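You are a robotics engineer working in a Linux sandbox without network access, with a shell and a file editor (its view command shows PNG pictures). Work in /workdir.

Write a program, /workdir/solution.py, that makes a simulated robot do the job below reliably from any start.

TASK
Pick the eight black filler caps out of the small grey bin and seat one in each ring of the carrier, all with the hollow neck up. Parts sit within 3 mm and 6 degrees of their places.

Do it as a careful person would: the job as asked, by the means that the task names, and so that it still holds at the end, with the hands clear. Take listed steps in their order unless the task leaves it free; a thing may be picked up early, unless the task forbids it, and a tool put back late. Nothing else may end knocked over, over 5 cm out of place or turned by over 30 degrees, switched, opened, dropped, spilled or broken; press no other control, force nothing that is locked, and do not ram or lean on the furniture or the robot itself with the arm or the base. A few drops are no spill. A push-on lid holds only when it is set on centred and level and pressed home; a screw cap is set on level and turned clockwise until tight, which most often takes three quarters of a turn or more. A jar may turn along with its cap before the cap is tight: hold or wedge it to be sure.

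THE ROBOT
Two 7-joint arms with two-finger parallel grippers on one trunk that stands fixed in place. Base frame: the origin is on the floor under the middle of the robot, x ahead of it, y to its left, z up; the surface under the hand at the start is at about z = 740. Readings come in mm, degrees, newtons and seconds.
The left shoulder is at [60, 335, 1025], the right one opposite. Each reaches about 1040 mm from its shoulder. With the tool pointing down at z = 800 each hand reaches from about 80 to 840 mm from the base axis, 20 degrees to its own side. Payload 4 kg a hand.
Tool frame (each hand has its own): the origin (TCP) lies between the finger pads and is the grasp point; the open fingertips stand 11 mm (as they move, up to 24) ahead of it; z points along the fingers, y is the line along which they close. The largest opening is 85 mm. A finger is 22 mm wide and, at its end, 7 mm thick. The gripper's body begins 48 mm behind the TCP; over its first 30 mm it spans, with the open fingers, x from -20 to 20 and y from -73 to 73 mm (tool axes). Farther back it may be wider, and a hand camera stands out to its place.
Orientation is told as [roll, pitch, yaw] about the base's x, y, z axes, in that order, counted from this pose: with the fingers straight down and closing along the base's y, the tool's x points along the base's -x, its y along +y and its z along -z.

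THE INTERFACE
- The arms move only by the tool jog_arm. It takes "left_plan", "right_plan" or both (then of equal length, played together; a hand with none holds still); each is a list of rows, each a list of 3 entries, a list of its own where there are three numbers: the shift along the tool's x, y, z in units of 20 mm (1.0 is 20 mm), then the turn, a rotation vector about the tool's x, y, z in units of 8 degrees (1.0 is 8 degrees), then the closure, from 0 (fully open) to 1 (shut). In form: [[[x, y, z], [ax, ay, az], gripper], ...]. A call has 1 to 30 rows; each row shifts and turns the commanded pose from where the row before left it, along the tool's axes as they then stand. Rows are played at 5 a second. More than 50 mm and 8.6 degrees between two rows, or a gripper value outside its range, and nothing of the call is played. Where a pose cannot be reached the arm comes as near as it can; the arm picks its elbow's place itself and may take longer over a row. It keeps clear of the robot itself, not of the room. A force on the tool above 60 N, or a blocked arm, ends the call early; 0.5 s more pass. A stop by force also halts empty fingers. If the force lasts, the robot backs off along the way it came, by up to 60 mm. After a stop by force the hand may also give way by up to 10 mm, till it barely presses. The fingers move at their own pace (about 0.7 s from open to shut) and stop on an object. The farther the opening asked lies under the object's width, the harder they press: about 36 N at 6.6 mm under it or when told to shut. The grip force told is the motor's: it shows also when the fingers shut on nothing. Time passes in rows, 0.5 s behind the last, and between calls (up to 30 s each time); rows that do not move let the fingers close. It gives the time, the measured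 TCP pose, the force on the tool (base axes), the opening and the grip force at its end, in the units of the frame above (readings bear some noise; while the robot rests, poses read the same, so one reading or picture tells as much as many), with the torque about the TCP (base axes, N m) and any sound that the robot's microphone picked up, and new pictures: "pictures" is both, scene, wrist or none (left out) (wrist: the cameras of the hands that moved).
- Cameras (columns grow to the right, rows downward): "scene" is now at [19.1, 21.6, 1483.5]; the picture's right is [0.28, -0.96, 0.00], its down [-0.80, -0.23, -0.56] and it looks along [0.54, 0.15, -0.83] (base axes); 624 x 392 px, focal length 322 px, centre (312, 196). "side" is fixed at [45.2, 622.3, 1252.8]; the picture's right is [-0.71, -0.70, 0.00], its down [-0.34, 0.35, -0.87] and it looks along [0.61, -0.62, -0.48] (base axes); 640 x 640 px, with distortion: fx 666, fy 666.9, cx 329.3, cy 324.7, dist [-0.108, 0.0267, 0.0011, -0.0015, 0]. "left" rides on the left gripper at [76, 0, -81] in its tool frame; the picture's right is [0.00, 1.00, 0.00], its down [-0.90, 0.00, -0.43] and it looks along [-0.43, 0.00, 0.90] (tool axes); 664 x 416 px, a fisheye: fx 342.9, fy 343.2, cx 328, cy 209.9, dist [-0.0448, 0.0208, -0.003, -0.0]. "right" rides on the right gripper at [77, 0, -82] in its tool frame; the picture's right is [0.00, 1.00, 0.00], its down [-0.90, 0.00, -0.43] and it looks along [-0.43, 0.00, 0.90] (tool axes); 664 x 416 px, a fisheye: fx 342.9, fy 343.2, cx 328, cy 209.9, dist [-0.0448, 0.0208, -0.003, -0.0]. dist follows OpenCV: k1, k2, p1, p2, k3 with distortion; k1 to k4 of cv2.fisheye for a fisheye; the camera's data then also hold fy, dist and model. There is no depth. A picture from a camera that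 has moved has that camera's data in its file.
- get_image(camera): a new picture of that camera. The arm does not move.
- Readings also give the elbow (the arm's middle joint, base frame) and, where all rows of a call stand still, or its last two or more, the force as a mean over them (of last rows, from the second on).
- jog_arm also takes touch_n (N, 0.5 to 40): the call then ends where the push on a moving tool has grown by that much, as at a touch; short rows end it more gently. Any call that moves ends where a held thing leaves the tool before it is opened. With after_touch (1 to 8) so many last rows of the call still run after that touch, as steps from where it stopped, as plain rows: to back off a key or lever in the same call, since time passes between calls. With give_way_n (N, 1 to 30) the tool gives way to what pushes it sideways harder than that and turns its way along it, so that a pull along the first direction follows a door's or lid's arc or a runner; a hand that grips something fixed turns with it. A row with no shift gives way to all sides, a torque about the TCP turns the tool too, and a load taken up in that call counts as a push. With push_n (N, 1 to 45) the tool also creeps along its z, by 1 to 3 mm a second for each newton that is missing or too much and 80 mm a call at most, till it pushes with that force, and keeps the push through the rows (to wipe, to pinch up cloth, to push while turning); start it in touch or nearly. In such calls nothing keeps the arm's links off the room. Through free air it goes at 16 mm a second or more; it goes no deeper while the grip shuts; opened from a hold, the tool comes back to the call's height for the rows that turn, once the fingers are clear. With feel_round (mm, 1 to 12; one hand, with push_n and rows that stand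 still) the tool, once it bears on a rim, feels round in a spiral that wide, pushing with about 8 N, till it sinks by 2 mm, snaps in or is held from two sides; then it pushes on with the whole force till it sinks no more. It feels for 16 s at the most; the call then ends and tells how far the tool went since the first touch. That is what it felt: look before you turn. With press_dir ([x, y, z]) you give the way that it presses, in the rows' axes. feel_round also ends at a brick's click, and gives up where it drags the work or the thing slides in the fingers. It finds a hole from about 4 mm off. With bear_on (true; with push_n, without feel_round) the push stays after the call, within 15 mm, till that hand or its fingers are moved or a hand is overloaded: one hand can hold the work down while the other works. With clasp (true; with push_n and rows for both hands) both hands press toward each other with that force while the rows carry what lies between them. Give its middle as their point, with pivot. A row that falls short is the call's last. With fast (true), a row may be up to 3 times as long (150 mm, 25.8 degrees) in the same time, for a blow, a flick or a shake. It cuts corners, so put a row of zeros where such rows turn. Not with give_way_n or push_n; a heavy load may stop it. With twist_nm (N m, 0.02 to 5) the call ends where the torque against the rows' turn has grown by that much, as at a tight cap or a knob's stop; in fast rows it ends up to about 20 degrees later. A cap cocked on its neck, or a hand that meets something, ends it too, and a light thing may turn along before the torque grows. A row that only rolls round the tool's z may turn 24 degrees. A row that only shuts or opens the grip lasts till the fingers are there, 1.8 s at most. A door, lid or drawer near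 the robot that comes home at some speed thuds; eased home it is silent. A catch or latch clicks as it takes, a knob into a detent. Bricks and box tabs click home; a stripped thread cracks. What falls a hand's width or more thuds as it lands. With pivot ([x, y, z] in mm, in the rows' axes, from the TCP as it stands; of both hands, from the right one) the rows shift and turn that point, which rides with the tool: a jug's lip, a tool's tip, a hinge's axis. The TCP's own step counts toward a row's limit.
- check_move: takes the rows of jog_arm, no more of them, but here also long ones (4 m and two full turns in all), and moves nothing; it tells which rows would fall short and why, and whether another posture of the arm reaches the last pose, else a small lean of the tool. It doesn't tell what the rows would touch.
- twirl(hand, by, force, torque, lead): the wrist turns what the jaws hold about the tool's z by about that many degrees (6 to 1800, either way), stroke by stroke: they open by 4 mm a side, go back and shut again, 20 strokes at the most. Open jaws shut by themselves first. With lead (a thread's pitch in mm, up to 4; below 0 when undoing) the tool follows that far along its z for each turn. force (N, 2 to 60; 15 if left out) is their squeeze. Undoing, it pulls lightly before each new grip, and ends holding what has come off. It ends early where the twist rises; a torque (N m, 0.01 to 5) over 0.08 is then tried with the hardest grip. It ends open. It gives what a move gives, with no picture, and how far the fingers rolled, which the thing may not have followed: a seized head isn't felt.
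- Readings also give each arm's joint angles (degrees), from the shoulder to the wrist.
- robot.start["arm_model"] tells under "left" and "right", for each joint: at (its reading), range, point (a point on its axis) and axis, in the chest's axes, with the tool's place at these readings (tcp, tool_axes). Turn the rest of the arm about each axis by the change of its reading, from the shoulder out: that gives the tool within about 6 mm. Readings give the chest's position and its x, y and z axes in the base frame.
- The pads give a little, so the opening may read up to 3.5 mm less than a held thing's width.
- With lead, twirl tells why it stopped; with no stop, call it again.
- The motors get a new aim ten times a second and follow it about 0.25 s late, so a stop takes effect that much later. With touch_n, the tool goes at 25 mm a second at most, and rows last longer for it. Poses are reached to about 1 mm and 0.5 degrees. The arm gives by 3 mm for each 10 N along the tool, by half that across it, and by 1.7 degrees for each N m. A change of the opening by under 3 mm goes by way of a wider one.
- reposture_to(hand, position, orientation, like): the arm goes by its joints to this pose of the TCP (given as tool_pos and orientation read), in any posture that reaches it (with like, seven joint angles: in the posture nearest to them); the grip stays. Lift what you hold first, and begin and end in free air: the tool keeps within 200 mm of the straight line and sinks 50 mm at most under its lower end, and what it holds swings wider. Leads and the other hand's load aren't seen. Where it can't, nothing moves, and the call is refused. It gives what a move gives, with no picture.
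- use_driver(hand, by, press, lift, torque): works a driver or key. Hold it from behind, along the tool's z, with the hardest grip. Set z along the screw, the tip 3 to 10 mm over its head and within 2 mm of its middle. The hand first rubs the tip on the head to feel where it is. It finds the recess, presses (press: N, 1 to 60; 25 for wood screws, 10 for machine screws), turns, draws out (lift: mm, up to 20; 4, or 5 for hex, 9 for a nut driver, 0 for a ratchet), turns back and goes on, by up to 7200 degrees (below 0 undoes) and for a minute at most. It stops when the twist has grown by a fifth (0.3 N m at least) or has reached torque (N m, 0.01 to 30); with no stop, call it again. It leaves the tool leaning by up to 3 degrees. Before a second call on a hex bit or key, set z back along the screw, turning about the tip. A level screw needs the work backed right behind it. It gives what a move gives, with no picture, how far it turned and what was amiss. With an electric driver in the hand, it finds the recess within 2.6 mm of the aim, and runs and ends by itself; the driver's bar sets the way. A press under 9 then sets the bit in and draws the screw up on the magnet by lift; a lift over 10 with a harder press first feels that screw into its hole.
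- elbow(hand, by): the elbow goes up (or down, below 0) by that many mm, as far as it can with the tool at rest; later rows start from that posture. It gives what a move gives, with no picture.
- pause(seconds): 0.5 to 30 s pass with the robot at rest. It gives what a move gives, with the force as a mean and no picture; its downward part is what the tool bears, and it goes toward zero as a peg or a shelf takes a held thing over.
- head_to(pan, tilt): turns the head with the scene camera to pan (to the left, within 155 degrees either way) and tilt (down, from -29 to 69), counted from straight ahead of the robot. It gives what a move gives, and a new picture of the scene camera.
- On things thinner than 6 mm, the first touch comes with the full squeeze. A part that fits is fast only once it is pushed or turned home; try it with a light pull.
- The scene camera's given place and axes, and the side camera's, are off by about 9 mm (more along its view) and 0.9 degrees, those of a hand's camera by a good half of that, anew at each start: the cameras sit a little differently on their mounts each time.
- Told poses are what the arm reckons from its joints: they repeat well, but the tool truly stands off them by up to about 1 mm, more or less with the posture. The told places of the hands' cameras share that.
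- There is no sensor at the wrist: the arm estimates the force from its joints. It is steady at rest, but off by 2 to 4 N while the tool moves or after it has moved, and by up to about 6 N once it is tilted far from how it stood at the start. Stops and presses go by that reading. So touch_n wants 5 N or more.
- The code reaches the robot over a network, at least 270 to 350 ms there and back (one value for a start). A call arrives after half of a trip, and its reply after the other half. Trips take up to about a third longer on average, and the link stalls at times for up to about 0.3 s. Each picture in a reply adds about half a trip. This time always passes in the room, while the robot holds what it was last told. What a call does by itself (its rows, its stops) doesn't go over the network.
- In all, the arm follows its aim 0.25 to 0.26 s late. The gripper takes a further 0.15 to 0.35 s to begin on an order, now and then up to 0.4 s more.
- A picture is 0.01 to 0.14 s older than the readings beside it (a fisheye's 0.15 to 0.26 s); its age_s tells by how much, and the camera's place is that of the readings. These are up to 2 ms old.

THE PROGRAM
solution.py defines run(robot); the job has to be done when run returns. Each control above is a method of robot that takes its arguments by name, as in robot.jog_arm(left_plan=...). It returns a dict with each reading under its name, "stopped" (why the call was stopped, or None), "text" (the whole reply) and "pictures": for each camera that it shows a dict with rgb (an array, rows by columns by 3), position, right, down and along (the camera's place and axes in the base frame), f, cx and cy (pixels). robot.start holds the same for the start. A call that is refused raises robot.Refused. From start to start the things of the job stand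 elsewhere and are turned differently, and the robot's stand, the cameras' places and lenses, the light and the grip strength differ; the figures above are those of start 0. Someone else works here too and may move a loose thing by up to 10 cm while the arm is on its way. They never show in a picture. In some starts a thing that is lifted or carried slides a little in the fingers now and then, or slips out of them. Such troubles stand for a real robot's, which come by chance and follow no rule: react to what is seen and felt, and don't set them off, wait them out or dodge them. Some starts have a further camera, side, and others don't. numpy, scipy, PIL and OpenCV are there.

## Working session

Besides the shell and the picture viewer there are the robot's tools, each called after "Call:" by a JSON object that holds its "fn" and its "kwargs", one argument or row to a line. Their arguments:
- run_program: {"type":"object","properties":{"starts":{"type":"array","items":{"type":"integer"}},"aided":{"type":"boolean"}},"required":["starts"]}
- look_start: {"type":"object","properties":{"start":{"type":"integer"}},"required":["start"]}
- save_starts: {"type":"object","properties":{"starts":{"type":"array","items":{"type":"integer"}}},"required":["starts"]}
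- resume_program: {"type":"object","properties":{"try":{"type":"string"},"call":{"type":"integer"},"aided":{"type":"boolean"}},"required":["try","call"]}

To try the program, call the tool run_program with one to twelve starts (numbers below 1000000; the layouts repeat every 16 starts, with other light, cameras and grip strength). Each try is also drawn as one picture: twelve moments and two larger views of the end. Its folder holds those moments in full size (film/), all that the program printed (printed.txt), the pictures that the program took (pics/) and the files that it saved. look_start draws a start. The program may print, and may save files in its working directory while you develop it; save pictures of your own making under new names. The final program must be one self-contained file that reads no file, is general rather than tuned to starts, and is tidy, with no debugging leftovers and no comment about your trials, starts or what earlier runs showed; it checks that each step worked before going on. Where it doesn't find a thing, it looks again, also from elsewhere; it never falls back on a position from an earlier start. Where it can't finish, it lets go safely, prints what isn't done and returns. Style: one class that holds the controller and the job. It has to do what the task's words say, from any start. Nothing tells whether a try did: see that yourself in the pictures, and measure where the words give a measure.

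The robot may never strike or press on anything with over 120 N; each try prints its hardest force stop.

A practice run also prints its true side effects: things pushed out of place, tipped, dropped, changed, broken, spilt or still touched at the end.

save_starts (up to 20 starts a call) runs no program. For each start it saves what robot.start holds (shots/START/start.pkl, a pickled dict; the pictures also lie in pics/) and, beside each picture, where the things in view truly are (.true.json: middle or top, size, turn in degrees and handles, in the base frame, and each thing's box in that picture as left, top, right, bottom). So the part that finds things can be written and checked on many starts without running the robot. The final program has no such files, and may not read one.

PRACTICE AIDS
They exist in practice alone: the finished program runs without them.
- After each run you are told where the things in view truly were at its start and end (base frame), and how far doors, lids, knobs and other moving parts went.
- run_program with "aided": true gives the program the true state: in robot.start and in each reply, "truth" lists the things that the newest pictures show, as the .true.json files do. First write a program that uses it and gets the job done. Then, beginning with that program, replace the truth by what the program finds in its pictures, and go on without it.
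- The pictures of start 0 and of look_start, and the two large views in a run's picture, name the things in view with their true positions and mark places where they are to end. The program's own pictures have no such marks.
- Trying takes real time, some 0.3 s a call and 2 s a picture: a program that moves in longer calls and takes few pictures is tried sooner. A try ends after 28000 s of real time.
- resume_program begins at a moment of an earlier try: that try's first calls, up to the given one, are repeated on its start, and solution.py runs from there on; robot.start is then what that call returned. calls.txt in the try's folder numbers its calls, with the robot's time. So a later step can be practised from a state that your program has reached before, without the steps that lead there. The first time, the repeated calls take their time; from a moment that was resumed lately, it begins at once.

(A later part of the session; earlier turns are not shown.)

```bash
cd /workdir && sed -n 325,385p src/p1_base.py
```

```text
    spheres += [(80, 0, -92, 32), (50, 0, -115, 25), (-50, 0, -115, 30),
                (52, -25, -165, 30), (52, 25, -165, 30)]
    return np.array(spheres, float)


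CAP, CARRIER, BIN = cap_shape(), carrier_shape(), bin_shape()
CARRIER_BASE = shape(boxes=[((-165, -100, 0), (165, 100, 6)), ((-150, -20, 6), (150, 20, 46))])
CAP_BULK = shape([(0, 0, -CAP_END, FLANGE_LOW, 0, 21)] + CAP.tubes)


def grasp_pose(grip, tilt):
    """The tool's pose in a cap's frame; tilted, the pads' low corners keep their height."""
    aside = (grip not in LIPS) * 6.0 * np.sin(np.radians(tilt))
    return (shift(z=grip.contact) @ turn(y=grip.facing + tilt)
            @ shift(aside, 0, grip.depth - np.abs(aside) - fingertip(grip.width)))


def backed_off(tools, length):
    """Tools moved as steeply upward as is possible at right angles to their closing line."""
    closing = tools[..., :3, 1]
    way = unit((0.0, 0.0, 1.0) - closing * closing[..., 2:])
    return shift(*np.moveaxis(length * way, -1, 0)) @ tools


def thing(form, pose):
    return SimpleNamespace(form=form, pose=pose, views=[])


def gap_to(form, pose, points):
    """The signed distance from points to a shape."""
    local = to_local(pose, points)
    gap = np.full(points.shape[:-1], np.inf)
    for x, y, low, high, inner, outer in form.tubes:
        radius = np.hypot(local[..., 0] - x, local[..., 1] - y)
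        across = np.maximum(radius - outer, inner - radius) if inner else radius - outer
        along = np.maximum(low - local[..., 2], local[..., 2] - high)
        gap = np.minimum(gap, np.hypot(np.maximum(across, 0), np.maximum(along, 0))
                         + np.minimum(np.maximum(across, along), 0))
    for low, high in form.boxes:
        out = np.maximum(low - local, local - high)
        gap = np.minimum(gap, np.linalg.norm(np.maximum(out, 0), axis=-1)
                         + np.minimum(out.max(-1), 0))
    return gap


def sight_meets(form, pose, eye, points, limit=np.inf, grow=0.0):
    """Which lines of sight meet a shape; with limit=1, only before they reach the points."""
    eye = to_local(pose, eye)
    sight = to_local(pose, points) - eye
    sight[np.abs(sight) < 1e-6] = 1e-6
    met = np.zeros(len(sight), bool)
    if (np.linalg.norm(np.cross(eye, unit(sight)), axis=1) > form.size + 2 * grow).all():
        return met
    for x, y, low, high, inner, outer in form.tubes:
        ends = (np.array([[low - grow], [high + grow]]) - eye[2]) / sight[:, 2]
        enter, leave = np.maximum(ends.min(0), 0), np.minimum(ends.max(0), limit)
        origin = eye[:2] - (x, y)
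        a, b = (sight[:, :2] ** 2).sum(1), sight[:, :2] @ origin
        at = np.stack([np.minimum(np.maximum(-b / a, enter), leave), enter, leave])
        radius = np.sqrt(np.abs(a * at * at + 2 * b * at + origin @ origin))
        met |= (enter <= leave) & (radius[0] <= outer + grow) & (radius.max(0) >= inner - grow)
```

```bash
cd /workdir && sed -n 1,300p src/p3_do.py
```

```text
    def all_but_perch(self, perch):
        return [item for item in self.things() if distance(item.pose, self.seat_pose(perch)) > 20]

    def perch_empty(self, perch, views):
        """Whether light ground is plainly seen at a perch."""
        seat, others = self.seat_pose(perch), self.all_but_perch(perch)
        points = to_world(seat, np.vstack([circle(0, 0, FLANGE_HIGH, r, 12) for r in (5, 12)])[:, :3])
        light = []
        for view in views:
            if distance(view.pose, seat) < 520:
                levels = sample(view.grey, project(view, points[in_sight(view, points, others)]))
                light += list(levels > 0.3 * np.percentile(view.grey, 80))
        return len(light) >= 10 and np.mean(light) > 0.6

    def cap_seated(self, ring, view):
        """Whether a view from close by shows a cap that sits level in a ring, neck up."""
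        seat, others = self.seat_pose(ring), self.all_but_perch(ring)
        cap = thing(CAP, seat)
        self.adjust([(cap, [view], SEATED_PLAY)], (4, 3, 2, 2), others)
        scores, counts = support([view], cap, others)
        return (counts[1] >= 16 and scores[1:].min() > 0.37
                and distance(cap.pose, seat) < 2.8 and axis_angle(cap.pose, seat) < 5)

    def follow_furniture(self, view):
        """Fit the carrier to a new view, and notice if it or the bin was moved."""
        things = self.things()
        for item in (self.carrier, self.bin):
            before, count = item.pose, len(visible_outline(view, item, things).points)
            if distance(view.pose, before) > 380 or count < 50:
                continue
            if item is self.carrier:
                self.adjust([(item, [view], STANDING_PLAY)], (4, 3, 2, 2), things)
            if traced([view], item, things) < PLAIN - 8 / count or distance(before, item.pose) > 4:
                raise RuntimeError("the carrier or the bin is not where it was")

    def measure_hold(self, hand, views):
        """Find how the cap sits in the fingers, for it may have slid; tells if it is seen."""
        hold, things, tool = self.held[hand], self.things(), self.tool(hand)
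        expected = tool @ hold.pose
        cap = thing(CAP, expected)
        for view in views:
            view.held[hand] = cap
        offsets = np.transpose(combinations(np.arange(-12, 13, 1.5), [0], np.arange(-12, 13, 1.5)))
        moves, pivot, ranking = offsets @ tool[:3, :3].T, shift(z=hold.grip.contact), []
        for tilt in range(-40, 41, 5):
            cap.pose = expected @ pivot @ turn(y=tilt) @ np.linalg.inv(pivot)
            scores = np.hstack([edge_score(view, visible_outline(view, cap, things), 1.2, moves)
                                for view in views])
            scores = (scores.sum(1) / (scores.shape[1] + 10) - 0.003 * abs(tilt)
                      - 0.005 * np.linalg.norm(offsets, axis=1))
            ranking.append((scores.max(), shift(*moves[scores.argmax()]) @ cap.pose))
        trials = []
        for pose, play, handicap in ((expected, HELD_PLAY, 0.0),
                                     (max(ranking, key=lambda trial: trial[0])[1], SLID_PLAY, 0.1)):
            cap.pose = pose
            self.adjust([(cap, views, play)], (4, 3, 2, 2), things, axes=tool)
            trials.append((traced(views, cap, things) - handicap, cap.pose))
        score, cap.pose = max(trials, key=lambda trial: trial[0])
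        if score < 0.3:
            cap.pose, hold.usable = expected, False
        hold.pose = np.linalg.inv(tool) @ cap.pose
        return hold.usable

    def survey(self):
        """Look at the whole table from above, and from elsewhere while something is missing."""
        searching = not (self.caps or self.held or len(self.filled) == len(RINGS))
        for hand in HANDS:
            self.lift(hand)
        self.views = [] if self.calibrated else [
            self.view_of(hand, self.robot.start["pictures"][hand]) for hand in HANDS]
        for x, y, yaw in LOOKOUTS:
            for hand in HANDS:
                try:
                    if SIDE[hand] * self.tool(OTHER[hand])[1, 3] > y - 330:
                        self.park(OTHER[hand])
                    self.travel(hand, shift(x, SIDE[hand] * y, self.table_z + 280)
                                @ turn(z=SIDE[hand] * (yaw - 180)) @ turn(y=-25) @ turn(z=180)
                                @ POINTING_DOWN)
                except RuntimeError as trouble:
                    print(f"Looking from where the {hand} hand is: {trouble}.")
                self.look(hand)
            self.surveyed = self.take_stock()
            missing = len(RINGS) - len(self.filled) - len(self.caps) - len(self.held)
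            if missing <= 0:
                self.doubtful = set()
            if self.surveyed and missing <= (0 if searching else len(self.doubtful)):
                break
        if not self.surveyed:
            raise RuntimeError("the carrier and the bin are not found")

    def take_stock(self):
        """Find all things in the views at hand; tells whether carrier and bin are found."""
        pads = [] if self.calibrated else [self.find_pads(hand) for hand in HANDS]
        seats = [self.seat_pose(ring) for ring in self.filled]
        known = self.calibrated and (self.carrier.pose, self.bin.pose)
        if not (known and self.fit_furniture(known, self.views, pads)
                or self.fit_furniture(self.search_furniture(self.views), self.views, pads)):
            return False
        self.table_z = self.bin.pose[2, 3] = self.carrier.pose[2, 3]
        for view in self.views:
            self.map_obstacles(view)
        self.filled = {ring for ring in range(len(RINGS)) for seat in seats
                       if distance(self.seat_pose(ring), seat) < 5}
        self.doubtful = set()
        taken = {perch for perch in range(len(PERCHES)) if not self.perch_empty(perch, self.views)}
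        self.filled, self.doubtful = self.filled & taken, taken - self.filled
        for view in self.views[::-1]:
            self.find_caps(view)
        if pads:
            fits = [(item, self.views, STANDING_PLAY) for item in (self.carrier, self.bin)]
            fits += [(cap, cap.views, LYING_PLAY) for cap in self.caps if len(cap.views) > 1]
            self.adjust(fits + pads, (3, 2, 2), self.things(), mounts=True)
        self.calibrated = True
        return True

    # Planning

    def clearance(self, tools, opening, hold=None, but=None):
        """How far the hand, and a cap in it, keeps from everything known at each of tools."""
        spheres = hand_spheres(opening)
        if hold:
            spheres = np.vstack([spheres, np.append(hold.pose[:3, 3], FLANGE_R + 2)])
        points, radii = to_world(tools, spheres[:, :3]), spheres[:, 3]
        gaps = points[..., 2] - self.table_z
        low = gaps - radii < 110
        obstacles = [item for item in self.things() if item is not but]
        obstacles += [thing(CARRIER_BASE, self.carrier.pose)] if self.carrier else []
        for item in obstacles:
            form = CAP_BULK if item.form is CAP else item.form
            near = low & (np.linalg.norm(points - item.pose[:3, 3], axis=-1) - radii < form.size + 25)
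            gaps[near] = np.minimum(gaps[near], gap_to(form, item.pose, points[near]))
        # The instruction card leans back against the wall, so there is room over its foot.
        # What is mapped nearer than x = 340 is only the floor.
        points[..., 0] = np.maximum(points[..., 0] - 0.35 * (points[..., 2] - self.table_z), 340)
        return (np.minimum(gaps, self.free_room[cell_of(points)] - CELL) - radii).min(-1)

    def effort(self, hand, tools):
        """What it costs an arm to take up each of tools; infinite where it cannot."""
        angles, room = postures(self.arms[hand], tools)
        cost = np.abs(angles - self.angles(hand)).max(1) / 150 + np.maximum(20 - room, 0) / 12
        failures = sum((np.abs(tools[:, :3, 1] @ missed[:3, 1]) > 0.9)
                       & (distance(tools, missed) < 25) for missed in self.misses)
        cost += np.where(failures < 3, 6 * failures, np.inf)
        other = self.arms[OTHER[hand]]
        parked = np.vstack(arm_points(other, postures(other, self.parking(OTHER[hand]))[0]))
        gaps = cdist(arm_points(self.arms[hand], angles).reshape(-1, 3), parked)
        return np.where((room > 4) & (gaps.reshape(len(tools), -1).min(1) > ARM_GAP), cost, np.inf)

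    def parking(self, hand):
        """The poses in which a hand may wait at its own side."""
        return shift(*PARKING[hand], self.table_z + 180) @ turn(z=[180, 0]) @ POINTING_DOWN

    def raised(self, tools):
        return shift(z=np.maximum(self.table_z + TRAVEL_HEIGHT - tools[..., 2, 3], 0)) @ tools

    def open_rings(self):
        """The empty rings of the row that is being filled; the row farther off comes first."""
        rows = sorted((range(4), range(4, 8)), key=lambda row: (
            -len(self.filled & set(row)), -sum(self.seat_pose(ring)[0, 3] for ring in row)))
        rows = [[ring for ring in row if ring not in self.filled | self.doubtful
                 and all(distance(cap.pose, self.seat_pose(ring)) > 55 for cap in self.caps)]
                for row in rows]
        return rows[0] or rows[1]

    def seating_tilts(self, hand):
        """For each tilt of a hold by the neck, whether the hand reaches an open ring with it."""
        seats = np.array([self.seat_pose(ring) for ring in self.open_rings() or range(len(RINGS))])
        index, spins, tilts = combinations(range(len(seats)), range(0, 360, 45), NECK.tilts)
        tools = self.raised(seats[index] @ turn(z=spins) @ grasp_pose(NECK, tilts))
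        fine = np.isfinite(self.effort(hand, tools)) & (self.clearance(tools, NECK.opening) > 5)
        return {tilt: fine[tilts == tilt].any() for tilt in NECK.tilts}

    def plan_pick(self, caps, hands=HANDS):
        """The cheapest way to take one of caps, or None."""
        seating = {hand: self.seating_tilts(hand) for hand in HANDS if caps}
        best = None
        for cap in caps:
            for grip in ([NECK] if cap.pose[2, 2] > 0.7 else [FLANGE, RIB]) + LIPS:
                if best and best.cost < grip.cost + 1:
                    continue
                spins, tilts = combinations(grip.spins, grip.tilts)
                tools = cap.pose @ turn(z=spins) @ grasp_pose(grip, tilts)
                steep = axis_angle(tools, POINTING_DOWN) < 42
                tools, tilts = tools[steep], tilts[steep]
                if len(tools) == 0:
                    continue
                high = self.raised(backed_off(tools, APPROACH))
                gap = np.min([self.clearance(poses, grip.opening, but=cap)
                              for poses in (tools, backed_off(tools, 20), high)], 0)
                cost = (grip.cost + np.where(gap > 2, np.maximum(9 - gap, 0) ** 2 / 8, np.inf)
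                        + (axis_angle(tools, POINTING_DOWN) / 35) ** 2
                        + (np.minimum(np.abs(tilts), 40) / 30) ** 2)
                eyes = (backed_off(tools, APPROACH) @ self.mounts["left"] - cap.pose)[:, :3, 3]
                cost += 0.8 * (np.abs(unit(eyes) @ cap.pose[:3, 2]) > 0.955)  # it shines head-on
                for hand in hands:
                    if grip is NECK:
                        direct = np.array([seating[hand][tilt] for tilt in tilts])
                    else:
                        direct = any(seating[OTHER[hand]].values())
                    total = cost + self.effort(hand, tools) + self.effort(hand, high) + 5 * (1 - direct)
                    i = total.argmin()
                    if total[i] < (best.cost if best else np.inf):
                        best = SimpleNamespace(
                            cost=total[i], cap=cap, hand=hand, grip=grip, tilt=tilts[i],
                            grasp=np.linalg.inv(cap.pose) @ tools[i], high=high[i])
        return best

    def plan_setting(self, hand, targets, costs=0.0):
        """The index of the best of the poses for the held cap, or None."""
        hold = self.held[hand]
        tools = targets @ np.linalg.inv(hold.pose)
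        costs = costs + (axis_angle(tools, POINTING_DOWN) / 35) ** 2
        fine = np.isfinite(costs) & (axis_angle(tools, POINTING_DOWN) < 50)
        if not fine.any():
            return None
        tools, high = tools[fine], self.raised(tools[fine])
        gap = np.minimum(self.clearance(tools, hold.grip.opening),
                         self.clearance(high, hold.grip.opening))
        costs = (costs[fine] + self.effort(hand, tools) + self.effort(hand, high)
                 + np.where(gap > 0.5, 0, np.inf))
        return np.flatnonzero(fine)[costs.argmin()] if np.isfinite(costs.min()) else None

    def plan_handover(self, giver):
        """The giver's tool pose, and the taker's grasp and tilt, for passing a cap on."""
        taker, hold = OTHER[giver], self.held[giver]
        x, y, z, yaw, spin = combinations((420, 480), (-60, 0, 60), (160, 210), (-30, 0, 30),
                                          range(0, 360, 45))
        caps = shift(x, y, self.table_z + z) @ turn(z=yaw) @ turn(90 * SIDE[giver]) @ turn(z=spin)
        gives = caps @ np.linalg.inv(hold.pose)
        costs = (self.effort(giver, gives) + self.effort(giver, gives @ shift(z=-STANDOFF))
                 + z / 100 - gives[:, 2, 0])
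        for poses in (gives, gives @ shift(z=-STANDOFF)):
            costs[self.clearance(poses, hold.grip.opening, hold) < 20] = np.inf
        order = np.argsort(costs)[:80]
        seating, plans = self.seating_tilts(taker), []
        for cross, tilt in zip(*combinations((-90, 90), (-20, 0, 20))):
            grasp = turn(z=cross) @ grasp_pose(NECK, tilt)
            own = hand_spheres(hold.grip.opening)
            other = hand_spheres(NECK.opening)
            apart = cdist(own[:, :3], to_world(hold.pose @ grasp, other[:, :3]))
            if (apart - own[:, 3:] - other[:, 3]).min() < 5:
                continue
            total = costs[order] + (tilt / 30) ** 2 + 5 * (not seating[tilt])
            for poses in (caps[order] @ grasp, caps[order] @ shift(z=STANDOFF) @ grasp):
                total = total + self.effort(taker, poses)
                total[self.clearance(poses, NECK.opening) < 20] = np.inf
            plans.append((total.min(), gives[order[total.argmin()]], grasp, tilt))
        plans = [plan for plan in plans if np.isfinite(plan[0])]
        return min(plans, key=lambda plan: plan[0])[1:] if plans else None

    def route(self, hand, start, goal, depth=3):
        """Joint angles to pass, goal included, so that the hand stays high and clear."""
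        arm, angles = self.arms[hand], np.linspace(start, goal, 17)
        tools = forward(arm, angles)[0]
        line = np.linspace(tools[0], tools[-1], 17)
        gaps = self.clearance(tools, self.opening(hand), self.held.get(hand))
        if (line[:, 2, 3].min() - tools[:, 2, 3].min() < 35 and distance(tools, line).max() < 120
                and gaps.min() > min(12, gaps[0] - 2, gaps[-1] - 2)):
            return [goal]
        back, up = combinations((30, 90, -20), (15, 60, 110))
        middles = shift(*(line[8] - tools[8])[:3, 3]) @ shift(-back, 0, up) @ tools[8]
        vias, short = inverse(arm, middles, angles[[8] * len(middles)], 10)
        gaps = self.clearance(middles, self.opening(hand), self.held.get(hand))
        costs = np.where((short < 3) & (joint_room(arm, vias) > 0),
                         np.maximum(30 - gaps, 0) + np.hypot(back - 30, up) / 10, np.inf)
        if depth == 0 or np.isinf(costs.min()):
            raise RuntimeError(f"no free way for the {hand} hand")
        via = vias[costs.argmin()]
        return self.route(hand, start, via, depth - 1) + self.route(hand, via, goal, depth - 1)

    # Moving

    def take(self, reply):
        """Keep a reply's readings, and notice a cap that has left the fingers."""
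        self.now = reply
        for hand, hold in list(self.held.items()):
            hold.usable &= abs(self.opening(hand) - hold.grip.width) < 7
            if self.opening(hand) < 1.5:
                del self.held[hand]
                raise RuntimeError(f"a cap slipped out of the {hand} hand")

    def glide(self, hand, *goals, step=45.0, **guard):
        """Move along straight lines; gives how far from the last goal the tool ends."""
        pose, rows = self.tool(hand), []
        for goal in goals:
            for each in straight_path(pose, goal, step):
                rows.append([(to_local(pose, each[:3, 3]) / 20).tolist(),
                             (turn_between(pose, each) / 8).tolist(), self.closure[hand]])
                pose = each
        for first in range(0, len(rows), 30):
            self.take(self.robot.jog_arm(**{hand + "_plan": rows[first:first + 30]}, **guard,
                                         pictures="none"))
            if self.now["stopped"]:
                break
        return distance(self.tool(hand), pose)

    def set_opening(self, hand, opening):
        self.closure[hand] = max(1 - opening / FULL_OPENING, 0.0)
        self.glide(hand, self.tool(hand))
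```

```bash
cd /workdir && sed -n 300,570p src/p3_do.py
```

```text
        self.glide(hand, self.tool(hand))

    def lift(self, hand):
        tool = self.tool(hand)
        if distance(tool, self.raised(tool)) > 8:
            self.glide(hand, self.raised(tool), step=20.0)

    def swing(self, hand, angles, pose):
        """Go to a pose by the joints or, where that is refused, along the same way by rows."""
        try:
            self.take(self.robot.reposture_to(
                hand=hand, position=pose[:3, 3].tolist(),
                orientation=roll_pitch_yaw(pose).tolist(), like=angles.tolist()))
        except self.robot.Refused:
            way = forward(self.arms[hand], np.linspace(self.angles(hand), angles, 9)[1:-1])[0]
            self.glide(hand, *way, pose, step=25.0)

    def travel(self, hand, goal):
        """Go to a pose in free air, elbow up."""
        arm = self.arms[hand]
        (angles,), (room,) = postures(arm, goal[None])
        if room < 0:
            raise RuntimeError(f"the {hand} hand cannot reach where it is to go")
        self.lift(hand)
        if np.abs(angles - self.angles(hand)).max() < 25 and distance(self.tool(hand), goal) < 60:
            self.glide(hand, goal)
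        else:
            for via in self.route(hand, self.angles(hand), angles):
                self.swing(hand, via, goal if via is angles else forward(arm, via[None])[0][0])
                if self.now["stopped"]:
                    break
        if distance(self.tool(hand), goal) > 4:
            raise RuntimeError(f"the {hand} hand stopped on its way")

    def park(self, hand):
        poses = self.parking(hand)
        if distance(self.tool(hand), poses[0]) > 30:
            self.travel(hand, poses[self.effort(hand, poses).argmin()])

    # The steps of the job

    def grasp(self, hand, grip, tilt):
        """Shut the fingers; the cap is held if they stop at the right width."""
        self.set_opening(hand, 0.0)
        if not max(grip.width - 4, 2) < self.opening(hand) < grip.width + 2.5:
            self.set_opening(hand, max(grip.opening, self.opening(hand) + 8))
            raise RuntimeError(f"the {hand} hand did not get hold of the cap")
        pose = np.linalg.inv(grasp_pose(grip, tilt))
        self.held[hand] = SimpleNamespace(grip=grip, pose=pose, usable=grip not in LIPS)
        self.aim = None

    def release(self, hand):
        self.aim = None
        self.set_opening(hand, max(self.held.pop(hand).grip.opening, self.opening(hand) + 8))

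    def look_at(self, hand, cap):
        """Look again at a cap and its surroundings; gives the cap as now seen, or None."""
        view = self.look(hand)
        self.follow_furniture(view)
        self.find_caps(view)
        near = [each for each in self.caps if distance(each.pose, cap.pose) < 33]
        if near and traced([view], near[0], self.things()) > PLAIN:
            return self.learn_cap(near[0].pose[:3, 3], near) or near[0]
        self.caps = [each for each in self.caps if distance(each.pose, cap.pose) >= 33]
        return None

    def go_above(self, plan):
        self.aim = plan.cap.pose @ plan.grasp
        self.park(OTHER[plan.hand])
        self.travel(plan.hand, plan.high)
        self.set_opening(plan.hand, plan.grip.opening)

    def take_up(self, plan, pose):
        """Go down to the cap at a pose, grasp it and lift it."""
        tool = pose @ plan.grasp
        if self.glide(plan.hand, backed_off(tool, 35), tool, step=5.0, touch_n=10.0) > 3:
            raise RuntimeError("the fingers met something on the way to a cap")
        self.grasp(plan.hand, plan.grip, plan.tilt)
        self.caps = [cap for cap in self.caps if distance(cap.pose, pose) > 20]
        self.lift(plan.hand)

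    def pick(self):
        """Take a loose cap, unless the looks on the way call for another plan."""
        plan = self.plan_pick(self.caps)
        if plan is None:
            raise RuntimeError("no loose cap is found within reach")
        hand, grip = plan.hand, plan.grip
        self.go_above(plan)
        cap = self.look_at(hand, plan.cap)
        plan = self.plan_pick([cap], [hand]) if cap else None
        if plan is None:
            return
        self.aim = cap.pose @ plan.grasp
        if plan.grip is not grip:
            self.set_opening(hand, plan.grip.opening)
        if np.linalg.norm(turn_between(self.tool(hand), plan.high)) > 20:
            self.travel(hand, plan.high)
        self.glide(hand, plan.high, backed_off(self.aim, APPROACH), step=25.0)
        seen = self.look_at(hand, cap)
        if seen and distance(seen.pose, cap.pose) < 6 and axis_angle(seen.pose, cap.pose) < 12:
            self.take_up(plan, aligned(seen.pose, cap.pose))

    def turn_over(self, giver):
        """Pass the cap to the other hand, which takes it by the neck."""
        taker, plan = OTHER[giver], self.plan_handover(giver)
        if plan is None:
            self.held[giver].usable = False
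            return
        give, grasp, tilt = plan
        self.aim = give
        self.set_opening(taker, NECK.opening)
        self.travel(giver, give)
        self.travel(taker, give @ self.held[giver].pose @ shift(z=STANDOFF) @ grasp)
        back = {giver: self.tool(giver) @ shift(z=-STANDOFF), taker: self.tool(taker)}
        try:
            if not self.measure_hold(giver, [self.look(hand) for hand in HANDS]):
                raise RuntimeError("the cap that is to be passed on is not plainly seen")
            cap = self.tool(giver) @ self.held[giver].pose
            if self.glide(taker, cap @ shift(z=40) @ grasp, cap @ grasp, step=5.0, touch_n=10.0) > 3:
                raise RuntimeError("the hands touched in passing a cap")
            self.grasp(taker, NECK, tilt)
        except RuntimeError:
            self.glide(taker, back[taker], step=20.0)
            self.park(taker)
            raise
        self.release(giver)
        try:
            self.glide(giver, back[giver], step=20.0)
        finally:
            self.park(giver)

    def seat(self, hand):
        """Set the cap into an open ring, unless the looks on the way call for another plan."""
        hold = self.held[hand]
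        rings, spins = combinations(self.open_rings(), range(0, 360, 15))
        seats = np.array([self.seat_pose(ring) for ring in rings]) @ turn(z=spins)
        from_other = np.linalg.norm(seats[:, :3, 3] - self.arms[OTHER[hand]].points[1], axis=1)
        best = self.plan_setting(hand, seats, -from_other / 100)
        if best is None:
            hold.usable = False
            return
        ring, self.aim = rings[best], seats[best] @ np.linalg.inv(hold.pose)
        self.park(OTHER[hand])
        self.travel(hand, self.raised(self.aim))
        for above, below, step in ((50, 24, 5.0), (15, -0.7, 2.5)):
            view = self.look(hand)
            if not self.measure_hold(hand, [view]) or self.plan_setting(hand, seats[[best]]) is None:
                return
            self.follow_furniture(view)
            tool = self.seat_pose(ring) @ turn(z=spins[best]) @ np.linalg.inv(hold.pose)
            if self.glide(hand, *shift(z=[above, below]) @ tool, step=step, touch_n=9.0) > 5.5:
                self.doubtful.add(ring)
                hold.usable = False
                return
        self.release(hand)
        self.lift(hand)
        (self.filled if self.cap_seated(ring, self.look(hand)) else self.doubtful).add(ring)
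        self.surveyed = len(self.filled) < len(RINGS)  # a last look at it all

    def inspect(self, perch):
        """Look closely at a perch from three sides, and take a cap that lies wrongly on it."""
        spins, tilts = combinations(range(0, 360, 30), NECK.tilts)
        tools = self.raised(self.seat_pose(perch) @ turn(z=spins) @ grasp_pose(NECK, tilts))
        costs = np.array([self.effort(hand, tools) + (tilts / 20) ** 2 for hand in HANDS])
        costs[:, self.clearance(tools, NECK.opening) < 10] = np.inf
        views = []
        while len(views) < 3 and np.isfinite(costs.min()):
            which, best = np.unravel_index(costs.argmin(), costs.shape)
            hand = HANDS[which]
            costs[:, np.cos(np.radians(spins - spins[best])) > 0.4] = np.inf
            self.park(OTHER[hand])
            self.travel(hand, tools[best])
            self.set_opening(hand, NECK.opening)
            views.append(self.look(hand))
            self.follow_furniture(views[-1])
            if self.perch_empty(perch, views[-1:]):
                return
            if perch < len(RINGS) and self.cap_seated(perch, views[-1]):
                self.filled.add(perch)
                self.surveyed = len(self.filled) < len(RINGS)
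                return
        cap = self.identify_on_perch(perch, views) if views else None
        plan = cap and self.plan_pick([cap])
        if not plan:
            raise RuntimeError("there is no way to take what lies askew on the carrier")
        self.go_above(plan)
        self.take_up(plan, cap.pose)

    def room_at(self, places):
        """How far points on the table are from everything known."""
        things = self.things() + [thing(CARRIER_BASE, self.carrier.pose)]
        return np.min([self.free_room[cell_of(places)] * self.table_seen[cell_of(places)]]
                      + [gap_to(item.form, item.pose, places + (0, 0, 20)) for item in things], 0)

    def put_down(self, hand):
        """Set the held cap on a free part of the table that both hands reach well."""
        x, y = combinations(range(340, 660, 30), range(-300, 301, 30))
        places = shift(x, y, self.table_z)
        room = self.room_at(places[:, :3, 3])
        costs = np.hypot(x - 480, y) / 100 + np.where(room > 45, np.maximum(85 - room, 0) / 10, np.inf)
        index, rest, yaw = combinations(np.argsort(costs)[:4], range(len(RESTS)), range(0, 360, 30))
        lean, height = np.array([each[:2] for each in RESTS])[rest].T
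        targets = np.vstack([places[index] @ shift(z=height) @ turn(z=yaw) @ turn(y=way * lean)
                             for way in (1, -1)])
        best = self.plan_setting(hand, targets, np.tile(costs[index] + 3 * np.maximum(rest - 1, 0), 2))
        if best is None:
            raise RuntimeError("there is no place to put the cap down")
        target, self.aim = targets[best], targets[best] @ np.linalg.inv(self.held[hand].pose)
        self.park(OTHER[hand])
        self.travel(hand, self.raised(self.aim))
        view = self.look(hand)
        self.measure_hold(hand, [view])
        self.find_caps(view)
        if any(distance(cap.pose, target) < 70 for cap in self.caps):
            return
        tool = target @ np.linalg.inv(self.held[hand].pose)
        if self.glide(hand, *shift(z=[45, -3]) @ tool, step=4.0, touch_n=8.0) > 20:
            raise RuntimeError("something is in the way of putting the cap down")
        self.release(hand)
        self.caps.append(thing(CAP, target))
        self.lift(hand)
        self.views = []
        self.find_caps(self.look(hand))

    def step(self):
        """Do what is next."""
        if self.aim is not None:
            self.aim, self.misses = None, self.misses + [self.aim]
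        hand = next(iter(self.held), None)
        if not self.surveyed:
            self.survey()
        elif hand and not (self.held[hand].usable and self.open_rings()):
            self.put_down(hand)
        elif hand and self.held[hand].grip is NECK:
            self.seat(hand)
        elif hand:
            self.turn_over(hand)
        elif self.doubtful:
            self.inspect(self.doubtful.pop())
        else:
            self.pick()

    def give_up(self):
        """Put down what is held, and clear the hands away."""
        for action in (self.put_down, self.park):
            for hand in HANDS:
                try:
                    if hand in self.held or action == self.park:
                        action(hand)
                except (RuntimeError, self.robot.Refused) as trouble:
                    print(f"In clearing the {hand} hand away: {trouble}.")
        print(f"Not done: {len(RINGS) - len(self.filled)} rings are not seen to hold a cap.")

    def work(self):
        troubles = 0
        for _ in range(MOST_STEPS):
            try:
                self.step()
            except (RuntimeError, self.robot.Refused) as trouble:
                print(f"Looking again: {trouble}.")
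                self.surveyed, troubles = False, troubles + 1
            if self.surveyed and len(self.filled) == len(RINGS):
                return print("Done: all caps are seen to sit in their rings.")
            if troubles > MOST_TROUBLES:
                break
        return self.give_up()


def run(robot):
    CapSeater(robot).work()
```

```bash
cd /workdir && cat dev/rec.py dev/lg.py dev/ed.py dev/build.sh dev/calls.py; ls dev; ls
```

```text
# ---- development only ----
import pickle, time, traceback
np.set_printoptions(precision=1, suppress=True, linewidth=200)


NOTES = open("notes.txt", "w")
_print = print


def print(*a, **kw):
    _print(*a, **kw)
    if "file" not in kw:
        _print(*a, file=NOTES, flush=True)


STRESS = 3


class Recorder:
    def __init__(self, robot):
        self.robot, self.start, self.Refused, self.marks = robot, robot.start, robot.Refused, []
        self.log, self.truth, self.n = [("start", {}, self.pack(robot.start))], robot.start.get("truth"), 0

    def pack(self, reply):
        reply = dict(reply)
        reply["pictures"] = {k: dict(p, rgb=cv2.imencode(".png", np.asarray(p["rgb"]))[1].tobytes())
                             for k, p in (reply.get("pictures") or {}).items() if k in HANDS}
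        return reply

    def __getattr__(self, name):
        def call(**kw):
            self.n += 1
            try:
                reply = getattr(self.robot, name)(**kw)
            except self.Refused as e:
                self.log.append((name, kw, str(e)))
                print(f"   #{self.n} REFUSED {name} {str(e)[:300]}", file=NOTES)
                raise
            self.log.append((name, kw, self.pack(reply)))
            if reply.get("truth") and reply.get("pictures"):
                self.truth = reply["truth"]
            extra = [l for l in reply["text"].split("\n") if not l.startswith(("left_", "right_", "t:", "chest", "head", "left joints", "right joints", "truth")) and name != "get_image"]
            if reply["stopped"] or extra:
                print(f"   #{self.n} {name} {' | '.join(extra)[:90]}", file=NOTES)
            return reply
        return call


class Dev(CapSeater):
    def say(self, *a):
        print(f"[{self.now['t']:.0f}s #{self.robot.n}]", *a, file=NOTES, flush=True)

    def nearest(self, pose, name="black filler cap"):
        ts = [t for t in self.robot.truth or [] if t["name"] == name]
        if not ts:
            return "no truth"
        t = min(ts, key=lambda t: np.linalg.norm(np.array(t["centre"]) - pose[:3, 3]))
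        if name != "black filler cap":
            return f"err {(pose[:3, 3] - t['centre'])[:2]}"
        return f"err {pose[:3, 3] - t['centre']} tilt {180 - axis_angle(pose, shift()):.0f}/{t['tilt']}"

    def survey(self):
        super().survey()
        self.say("survey: filled", sorted(map(int, self.filled)), "doubtful", sorted(map(int, self.doubtful)), "table", round(self.table_z, 1), "carrier", self.carrier.pose[:3, 3], "bin", self.bin.pose[:3, 3],
                 "caps", [(*map(int, c.pose[:3, 3]), int(axis_angle(c.pose, shift()))) for c in self.caps])

    def plan_pick(self, caps, hands=HANDS):
        p = super().plan_pick(caps, hands)
        self.say("plan", *((p.hand, p.grip.width, p.grip.depth, "tilt", p.tilt, "cost", round(p.cost, 1), p.cap.pose[:3, 3]) if p else ("none",)))
        return p

    def look_at(self, hand, cap):
        c = super().look_at(hand, cap)
        self.say("  look_at", *((self.nearest(c.pose), len(c.views), "views; caps", len(self.caps)) if c else ("gone",)))
        return c

    def measure_hold(self, hand, views):
        before = self.held[hand].pose
        self.robot.marks.append((self.robot.n, hand, self.held[hand].grip.width, before, self.mounts[hand], [(i.pose, i.form is CAP) for i in self.things()]))
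        ok = super().measure_hold(hand, views)
        after = self.held[hand].pose
        slide = distance(before, after) + axis_angle(before, after) / 4 if ok else 99
        self.say("  hold" if slide < 1.5 else "  HOLD", f"{slide:.1f}", (after - before)[:3, 3], turn_between(before, after)[1].round(1), "traced", [round(float(traced([v], v.held[hand], self.things())), 2) for v in views], self.nearest(self.tool(hand) @ after))
        return ok

    drops, rng = 0, None

    def drop(self, hand, here):
        hold = self.held.pop(hand)
        self.set_opening(hand, hold.grip.width + 20)
        self.set_opening(hand, 0)
        self.say("DROP at", here[:3, 3], hold.grip.width)
        self.held[hand] = hold
        self.take(self.now)

    def swing(self, hand, angles, pose):
        self.rng = self.rng or np.random.default_rng(int(self.robot.start["pictures"]["left"]["rgb"].sum()))
        near = self.carrier and distance(pose, self.carrier.pose) < 260
        if hand in self.held and self.held[hand].usable and self.drops < STRESS and self.rng.random() < (0.6 if near else 0.1):
            self.drops += 1
            if near:
                super().swing(hand, angles, pose)
                here = shift(*self.rng.normal(0, 13, 2), -self.rng.uniform(0, 30)) @ pose
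                self.glide(hand, here)
                return self.drop(hand, here)
            q = np.linspace(self.angles(hand), angles, 21)[self.rng.integers(3, 21)]
            here = forward(self.arms[hand], q[None])[0][0]
            super().swing(hand, q, here)
            return self.drop(hand, here)
        super().swing(hand, angles, pose)

    def grasp(self, hand, grip, tilt):
        try:
            super().grasp(hand, grip, tilt)
        finally:
            self.say("  grasp", hand, self.opening(hand), "F", self.now[hand + "_force"])

    def release(self, hand):
        self.say("  release", hand, "F", self.now[hand + "_force"], "cap at", (self.tool(hand) @ self.held[hand].pose)[:3, 3], "carrier", self.nearest(self.carrier.pose, "ring carrier"))
        super().release(hand)

    def cap_seated(self, ring, view):
        s = super().cap_seated(ring, view)
        self.say("  ring" if s else "  RING", ring, "seated" if s else "amiss", self.nearest(self.seat_pose(ring)))
        return s

    def inspect(self, ring):
        self.say("INSPECT", ring)
        return super().inspect(ring)

    def identify_on_perch(self, ring, views):
        c = super().identify_on_perch(ring, views)
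        self.say("  on_ring", self.nearest(c.pose) if c else None)
        return c

    def turn_over(self, hand):
        self.say("turn_over", hand)
        super().turn_over(hand)

    def put_down(self, hand):
        self.say("put_down", hand)
        super().put_down(hand)

    def seat(self, hand):
        self.say("seat", hand)
        return super().seat(hand)


def run(robot):
    rec = Recorder(robot)
    t0 = time.process_time()
    try:
        job = Dev(rec)
        job.work()
        print("end: t", job.now["t"], "calls", rec.n, "cpu", round(time.process_time() - t0), "filled", len(job.filled))
    except Exception:
        print(traceback.format_exc())
    pickle.dump(rec.log, open("log.pkl", "wb"))
    pickle.dump(rec.marks, open("marks.pkl", "wb"))
import sys,time,pickle,glob,numpy as np,cv2
sys.path.insert(0,'/workdir/dev')
np.set_printoptions(precision=1,suppress=True,linewidth=190)
exec(''.join(open('/workdir/src/'+f).read() for f in ('p1_base.py','p2_see.py','p3_do.py')))
def unpack(r):
    r=dict(r); r['pictures']={k:dict(p,rgb=cv2.imdecode(np.frombuffer(p['rgb'],np.uint8),1)) for k,p in r['pictures'].items()}; return r
def load(run): return pickle.load(open(f'/workdir/runs/{run}/log.pkl','rb'))
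def readings(L,n):
    while isinstance(L[n][2],str) or 'left_tool_pos' not in L[n][2]: n-=1
    return L[n][2]
def true_cap(t):
    c=np.array(t['centre'],float)
    return shift(*c)@turn(z=t['yaw'])@turn(t['tilt']-180)
import show
from viz import tile
class Stop(BaseException): pass
class Replay:
    """Gives the recorded replies in order, whatever is asked; stops after call n."""
    Refused=type('Refused',(Exception,),{})
    def __init__(s,L,n): s.L,s.i,s.n=L,0,n; s.start=unpack(L[0][2])
    def __getattr__(s,name):
        def call(**kw):
            if s.i>=s.n or s.i+1>=len(s.L) or s.L[s.i+1][0]!=name: raise Stop(f'{s.i} {name}')
            s.i+=1; r=s.L[s.i][2]
            if isinstance(r,str): raise s.Refused(r)
            return unpack(r)
        return call
def surveyed(run):
    """A job calibrated on the first two pictures of a run."""
    L=load(run); J=CapSeater(SimpleNamespace(start=unpack(L[0][2])))
    J.views=[J.view_of(h,J.robot.start['pictures'][h]) for h in HANDS]
    for n in [n for n,e in enumerate(L) if e[0]=='get_image'][:2]: J.views.append(view_at(J,L,n))
    J.take_stock(); return J,L
def view_at(J,L,n):
    J.now=readings(L,n); h=L[n][1]['camera']
    return J.view_of(h,unpack(L[n][2])['pictures'][h])
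def truth_caps(L,n): return [t for t in L[n][2]['truth'] if 'cap' in t['name']]
G=globals()
class U(pickle.Unpickler):
    def persistent_load(s,k): return G[k]
def wrapped(): pass
def snap(run,n):
    d,loc=U(open(f'/tmp/snap_{run}_{n}.pkl','rb')).load(); L=load(run)
    J=CapSeater(SimpleNamespace(start=unpack(L[0][2]))); d.pop("step",0); vars(J).update(d); return J,L,loc
def sub(path, old, new, count=1):
    s=open(path).read(); assert s.count(old)>=1,(path,old); open(path,'w').write(s.replace(old,new,count))
def between(path,a,b,new):
    s=open(path).read(); i=s.index(a); j=s.index(b,i) if b else len(s); open(path,'w').write(s[:i]+new+s[j:])
P1,P2,P3='/workdir/src/p1_base.py','/workdir/src/p2_see.py','/workdir/src/p3_do.py'
#!/bin/bash
cd /workdir
if [ "$1" = final ]; then cat src/p1_base.py src/p2_see.py src/p3_do.py > solution.py
else cat src/p1_base.py src/p2_see.py src/p3_do.py dev/rec.py > solution.py; fi
python3 -c "import ast;ast.parse(open('solution.py').read())" && wc -l solution.py
exec(open('/workdir/dev/lg.py').read())
np.set_printoptions(precision=0,suppress=True,linewidth=220)
L=load(sys.argv[1])
for n in range(int(sys.argv[2]),int(sys.argv[3])+1):
    name,kw,r=L[n]
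    if name in('get_image','pause'): continue
    h=kw.get('hand') or ('left' if 'left_plan' in kw else 'right')
    if isinstance(r,str): print(n,name,h,'REFUSED',np.array(kw['position'])); continue
    print(n,name[:4],h[0],'rows',len(kw.get(h+'_plan',[])),'t%.1f'%r['t'],r[h+'_tool_pos'],np.array(r[h+'_orientation']),np.array(r[h+'_joint angles']),'w',r[h+'_gripper_width'],'F',r[h+'_force'],(r['stopped'] or '')[:40])
base.py
build.sh
calls.py
cams0.pkl
collect.py
drops.py
ed.py
face_006_start1.pkl
face_006_start5.pkl
fit1.py
fit2.py
fit3.py
fit4.py
holds.py
hv.py
iktest.py
lg.py
lifts.py
rec.py
refs.py
refs2.py
rv.py
show.py
snap.py
snap2.py
start0.py
t_arm.py
t_close.py
t_face.py
t_furn.py
t_glare.py
t_h2.py
t_hold.py
t_map.py
t_map2.py
t_on.py
t_on2.py
t_on3.py
t_plan.py
t_resurvey.py
t_ring.py
t_ring2.py
t_ring3.py
t_see.py
t_shape.py
t_slide.py
t_x.py
vis.py
viz.py
x_car.pkl
dev
pics
runs
shots
solution.py
src
src_008b
src_009
src_010
src_011
start0
v
```

```bash
cd /workdir && ls runs | tail -20; ls runs/014_start144; cut -c1-230 runs/014_start144/notes.txt | grep -v "^\[.*  hold\|  look_at" | head -150
```

```text
009_start27
009_start28
009_start29
009_start35
010_start32
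010_start33
010_start40
010_start42
010_start43
010_start45
010_start46
010_start47
014_start116
014_start120
014_start123
014_start136
014_start144
014_start149
014_start154
014_start43
calls.txt
film
film.png
log.pkl
marks.pkl
notes.txt
pics
printed.txt
solution.py
[23s #6] survey: filled [] doubtful [] table 739.2 carrier [588.3 221.4 739.4] bin [ 672.  -109.8  738.8] caps [(671, -59, 761, 18), (678, -157, 761, 18), (583, -200, 761, 17), (791, -26, 761, 179), (758, -198, 761, 179), (756, -1
[23s #6] plan right 38.2 6.5 tilt -10 cost 0.7 [671.5 -59.5 761.6]
[44s #11] plan right 38.2 6.5 tilt -10 cost 0.2 [671.5 -59.7 761.8]
[56s #16]   grasp right 38.9 F [0.7, -1.1, -1.1]
[58s #17] seat right
[71s #24]   release right F [0.0, -1.0, 1.8] cap at [500.8 117.5 803.9] carrier err [0.3 0.6]
[76s #28]   ring 0 seated err [-0.   0.3  0.1] tilt 180/180
[76s #28] plan right 38.2 6.5 tilt 10 cost 0.7 [ 679.  -157.7  761.5]
[82s #32] plan right 38.2 6.5 tilt 10 cost 0.3 [ 678.9 -157.9  762.6]
[93s #37]   grasp right 37.3 F [2.8, -2.0, -1.6]
[95s #38] seat right
[102s #42] DROP at [559.9 154.7 854.4] 38.2
Looking again: a cap slipped out of the right hand.
[121s #51] survey: filled [0] doubtful [1] table 739.3 carrier [588.7 221.4 739.3] bin [ 672.5 -110.   739.3] caps [(583, -200, 761, 17), (791, -26, 761, 179), (758, -198, 761, 179), (756, -107, 761, 18), (587, -21, 761, 18), (593
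[121s #51] INSPECT 1
[132s #56]   RING 1 amiss err [-1.2  1.4 -6.7] tilt 180/120
[141s #60]   RING 1 amiss err [-0.9  1.  -6.5] tilt 180/120
[154s #64]   RING 1 amiss err [-0.9  1.6 -6.4] tilt 180/120
[154s #64]   on_ring err [ 0.1  1.2 -1. ] tilt 121/120
[154s #64] plan left 38.2 5.0 tilt 60 cost 22.6 [576.1 147.2 808. ]
[172s #68]   grasp left 36.0 F [-0.5, -1.6, 0.7]
[174s #69] put_down left
[182s #73]   HOLD 99.0 [-0.2  0.1 -0.2] 0.0 traced [0.88] err [ 0.4  0.3 -1.5] tilt 162/161
   #74 jog_arm stopped in row 27 (left hand): the force on the tool changed by as much as was asked; the 
[190s #74]   release left F [2.4, 0.2, 2.3] cap at [431.2 -29.9 761.5] carrier err [0.2 1. ]
[194s #78] plan right 38.2 6.5 tilt -20 cost 1.0 [ 583.8 -200.   761.6]
[208s #83] plan right 38.2 6.5 tilt -20 cost 0.5 [ 584.  -200.5  761.8]
[220s #88]   grasp right 38.9 F [-1.2, 0.1, -1.1]
[221s #89] seat right
[236s #96]   release right F [2.7, -2.0, -0.9] cap at [650.6 177.  803.7] carrier err [ 0.8 -0.2]
[241s #100]   ring 2 seated err [ 0.9 -0.6  0.3] tilt 180/180
[241s #100] plan right 38.2 6.5 tilt 0 cost 0.7 [ 756.8 -108.   761.6]
[248s #104] plan right 38.2 6.5 tilt 0 cost 0.4 [ 756.8 -109.1  761.9]
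[260s #109]   grasp right 38.0 F [0.4, -1.4, -1.7]
[261s #110] seat right
[274s #117]   release right F [-0.5, -1.2, 2.0] cap at [575.5 146.5 803.7] carrier err [ 0.9 -0.2]
[278s #121]   ring 1 seated err [ 0.6 -1.6  0.5] tilt 180/180
[278s #121] plan left 38.2 6.5 tilt -10 cost 1.3 [588.  -21.8 761.3]
[297s #128] plan left 38.2 6.5 tilt -10 cost 0.3 [588.2 -21.5 762.4]
[313s #133]   grasp left 38.0 F [-0.3, 0.7, 0.3]
[315s #134] seat left
[322s #138] DROP at [711.2 186.7 856. ] 38.2
Looking again: a cap slipped out of the left hand.
[338s #145] survey: filled [0, 1, 2] doubtful [3, 4, 5, 8] table 739.3 carrier [588.4 221.8 739.3] bin [ 672.2 -109.8  739.3] caps [(791, -26, 761, 179), (758, -198, 761, 179), (593, -114, 761, 179), (429, -28, 757, 0)]
[338s #145] INSPECT 8
[348s #150] INSPECT 3
[354s #154]   RING 3 amiss err [-2.9  7.   5.5] tilt 180/138
[363s #158]   RING 3 amiss err [-2.5  6.4  5.4] tilt 180/138
[376s #162]   RING 3 amiss err [-2.5  7.   5.7] tilt 180/138
[376s #162]   on_ring err [-0.9  0.4 -0.5] tilt 137/138
[376s #162] plan none
Looking again: there is no way to take what lies askew on the carrier.
[396s #168] survey: filled [0, 1, 2] doubtful [3, 5] table 739.5 carrier [588.7 221.3 739.5] bin [ 672.4 -110.2  739.5] caps [(791, -26, 761, 179), (758, -198, 761, 179), (593, -114, 761, 179), (429, -28, 757, 0)]
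[396s #168] INSPECT 3
[407s #173]   RING 3 amiss err [-2.8  7.2  5.6] tilt 180/138
[416s #177]   RING 3 amiss err [-2.8  6.6  5.4] tilt 180/138
[424s #181]   RING 3 amiss err [-2.3  6.6  5.4] tilt 180/138
[424s #181]   on_ring err [-0.9  0.6  1. ] tilt 139/138
[424s #181] plan left 38.2 5.0 tilt 40 cost 35.5 [725.1 200.6 798. ]
[445s #185]   grasp left 39.3 F [0.7, -1.2, 1.6]
[446s #186] put_down left
[452s #189]   HOLD 99.0 [0.3 0.2 0.2] 0.0 traced [0.73] err [-0.5  0.7  0.8] tilt 180/178
   #190 jog_arm stopped in row 26 (left hand): the force on the tool changed by as much as was asked; the 
[460s #190]   release left F [-1.4, -1.1, 2.5] cap at [ 429.8 -151.5  759.1] carrier err [-3.5 -4.9]
[465s #194] INSPECT 5
[472s #198] plan left 38.2 6.5 tilt 0 cost 0.5 [429.4 -28.4 757.6]
[478s #202] plan left 38.2 6.5 tilt 0 cost 0.1 [429.  -28.  757.3]
[489s #207]   grasp left 36.0 F [0.0, 0.0, 1.4]
[491s #208] seat left
   #215 jog_arm stopped in row 10 (left hand): the force on the tool changed by as much as was asked; the 
[503s #215] put_down left
[509s #219]   HOLD 99.0 [-0.1  0.   0.2] -0.0 traced [0.97] err [  0.5  -2.3 101.8] tilt 180/180
   #220 jog_arm stopped in row 27 (left hand): the force on the tool changed by as much as was asked; the 
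[516s #220]   release left F [-0.3, 0.7, 1.2] cap at [430.3 -29.6 757.9] carrier err [-2.4 -2.2]
[521s #224] INSPECT 3
[528s #228] plan left 38.2 6.5 tilt 0 cost 0.6 [ 430. -150.  757.]
[534s #232] plan left 38.2 6.5 tilt 0 cost 0.1 [ 430.  -150.6  757.3]
[546s #237]   grasp left 38.9 F [-0.6, 0.0, -0.3]
[548s #238] seat left
[555s #242] DROP at [743.9 198.  855.2] 38.2
Looking again: a cap slipped out of the left hand.
[567s #249] survey: filled [1] doubtful [0, 2, 3, 4, 5, 8] table 739.2 carrier [592.2 226.2 739.2] bin [ 672.4 -109.9  739.2] caps [(791, -26, 761, 179), (758, -198, 761, 179), (593, -114, 761, 179), (430, -30, 756, 0)]
[567s #249] INSPECT 0
[577s #254]   ring 0 seated err [ 0.4  0.4 -0.8] tilt 180/180
[577s #254] INSPECT 2
[582s #258]   ring 2 seated err [-0.2  0.1 -0.7] tilt 180/180
[582s #258] INSPECT 3
[587s #262]   RING 3 amiss err [-0.7  2.2 -5.6] tilt 180/155
[596s #266]   ring 3 seated err [-0.5  1.7 -5.5] tilt 180/155
[596s #266] INSPECT 4
[603s #270] INSPECT 5
[608s #274] INSPECT 8
[612s #278] plan left 38.2 6.5 tilt 0 cost 0.4 [430. -30. 757.]
[618s #282] plan left 38.2 6.5 tilt 0 cost 0.1 [430.4 -30.1 756.8]
[629s #287]   grasp left 38.9 F [-0.7, 0.5, 1.1]
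[631s #288] seat left
[644s #295]   release left F [-0.2, -0.3, 2.5] cap at [676.5 332.3 803.4] carrier err [ 0.  -0.2]
[648s #299]   ring 7 seated err [-0.5 -0.7 -0.2] tilt 180/180
[648s #299] plan right 53.8 13.0 tilt 0 cost 4.7 [ 593.2 -114.1  761.1]
[660s #304] plan right 53.8 13.0 tilt 0 cost 4.1 [ 593.4 -113.9  761.9]
[675s #309]   grasp right 53.1 F [0.5, -1.7, -0.7]
[677s #310] turn_over right
[703s #320]   grasp left 37.6 F [0.9, -1.7, 4.6]
[703s #320]   release right F [4.2, -1.6, -9.1] cap at [420.4 -60.4 898.8] carrier err [ 0.  -0.2]
[714s #323] seat left
[732s #332]   release left F [-1.9, -0.3, 3.2] cap at [603.2 300.3 803.8] carrier err [-0.1 -0.5]
[736s #336]   ring 6 seated err [-0.   0.1 -0.1] tilt 180/180
[736s #336] plan right 53.8 13.0 tilt -20 cost 6.5 [ 758.6 -198.2  761.3]
[750s #341] plan right 53.8 13.0 tilt -20 cost 5.1 [ 758.5 -198.5  761.8]
[761s #346]   grasp right 53.5 F [0.2, -1.9, 1.5]
[763s #347] turn_over right
[786s #357]   grasp left 38.9 F [2.0, -1.4, 2.5]
[786s #357]   release right F [2.1, -1.0, -5.0] cap at [420.1  59.7 899.3] carrier err [-0.1 -0.5]
[795s #360] seat left
[811s #368]   release left F [-0.7, 0.0, 3.8] cap at [529.2 268.  803.7] carrier err [ 0.3 -0.5]
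[815s #372]   ring 5 seated err [1.1 0.1 0. ] tilt 180/180
[815s #372] plan left 53.8 13.0 tilt 30 cost 11.0 [791.5 -26.6 761.4]
[822s #376] plan left 53.8 13.0 tilt 30 cost 9.2 [791.5 -27.2 761.8]
[837s #381]   grasp left 53.5 F [-3.1, -1.9, 0.1]
[839s #382] turn_over left
[867s #394]   grasp right 37.6 F [0.8, -0.4, -4.4]
[867s #394]   release left F [3.2, -0.2, 2.2] cap at [419.9  60.  898.6] carrier err [ 0.3 -0.5]
[875s #397] seat right
[890s #405]   release right F [2.6, -2.4, -1.1] cap at [457.2 235.6 804.2] carrier err [ 0.7 -0.6]
[895s #409]   ring 4 seated err [ 0.1 -0.3  0.3] tilt 180/180
[915s #417] survey: filled [0, 1, 2, 3, 4, 5, 6, 7] doubtful [] table 739.4 carrier [592.3 226.2 739.4] bin [ 672.5 -109.7  739.4] caps []
Done: all caps are seen to sit in their rings.
end: t 914.9 calls 417 cpu 107 filled 8
```

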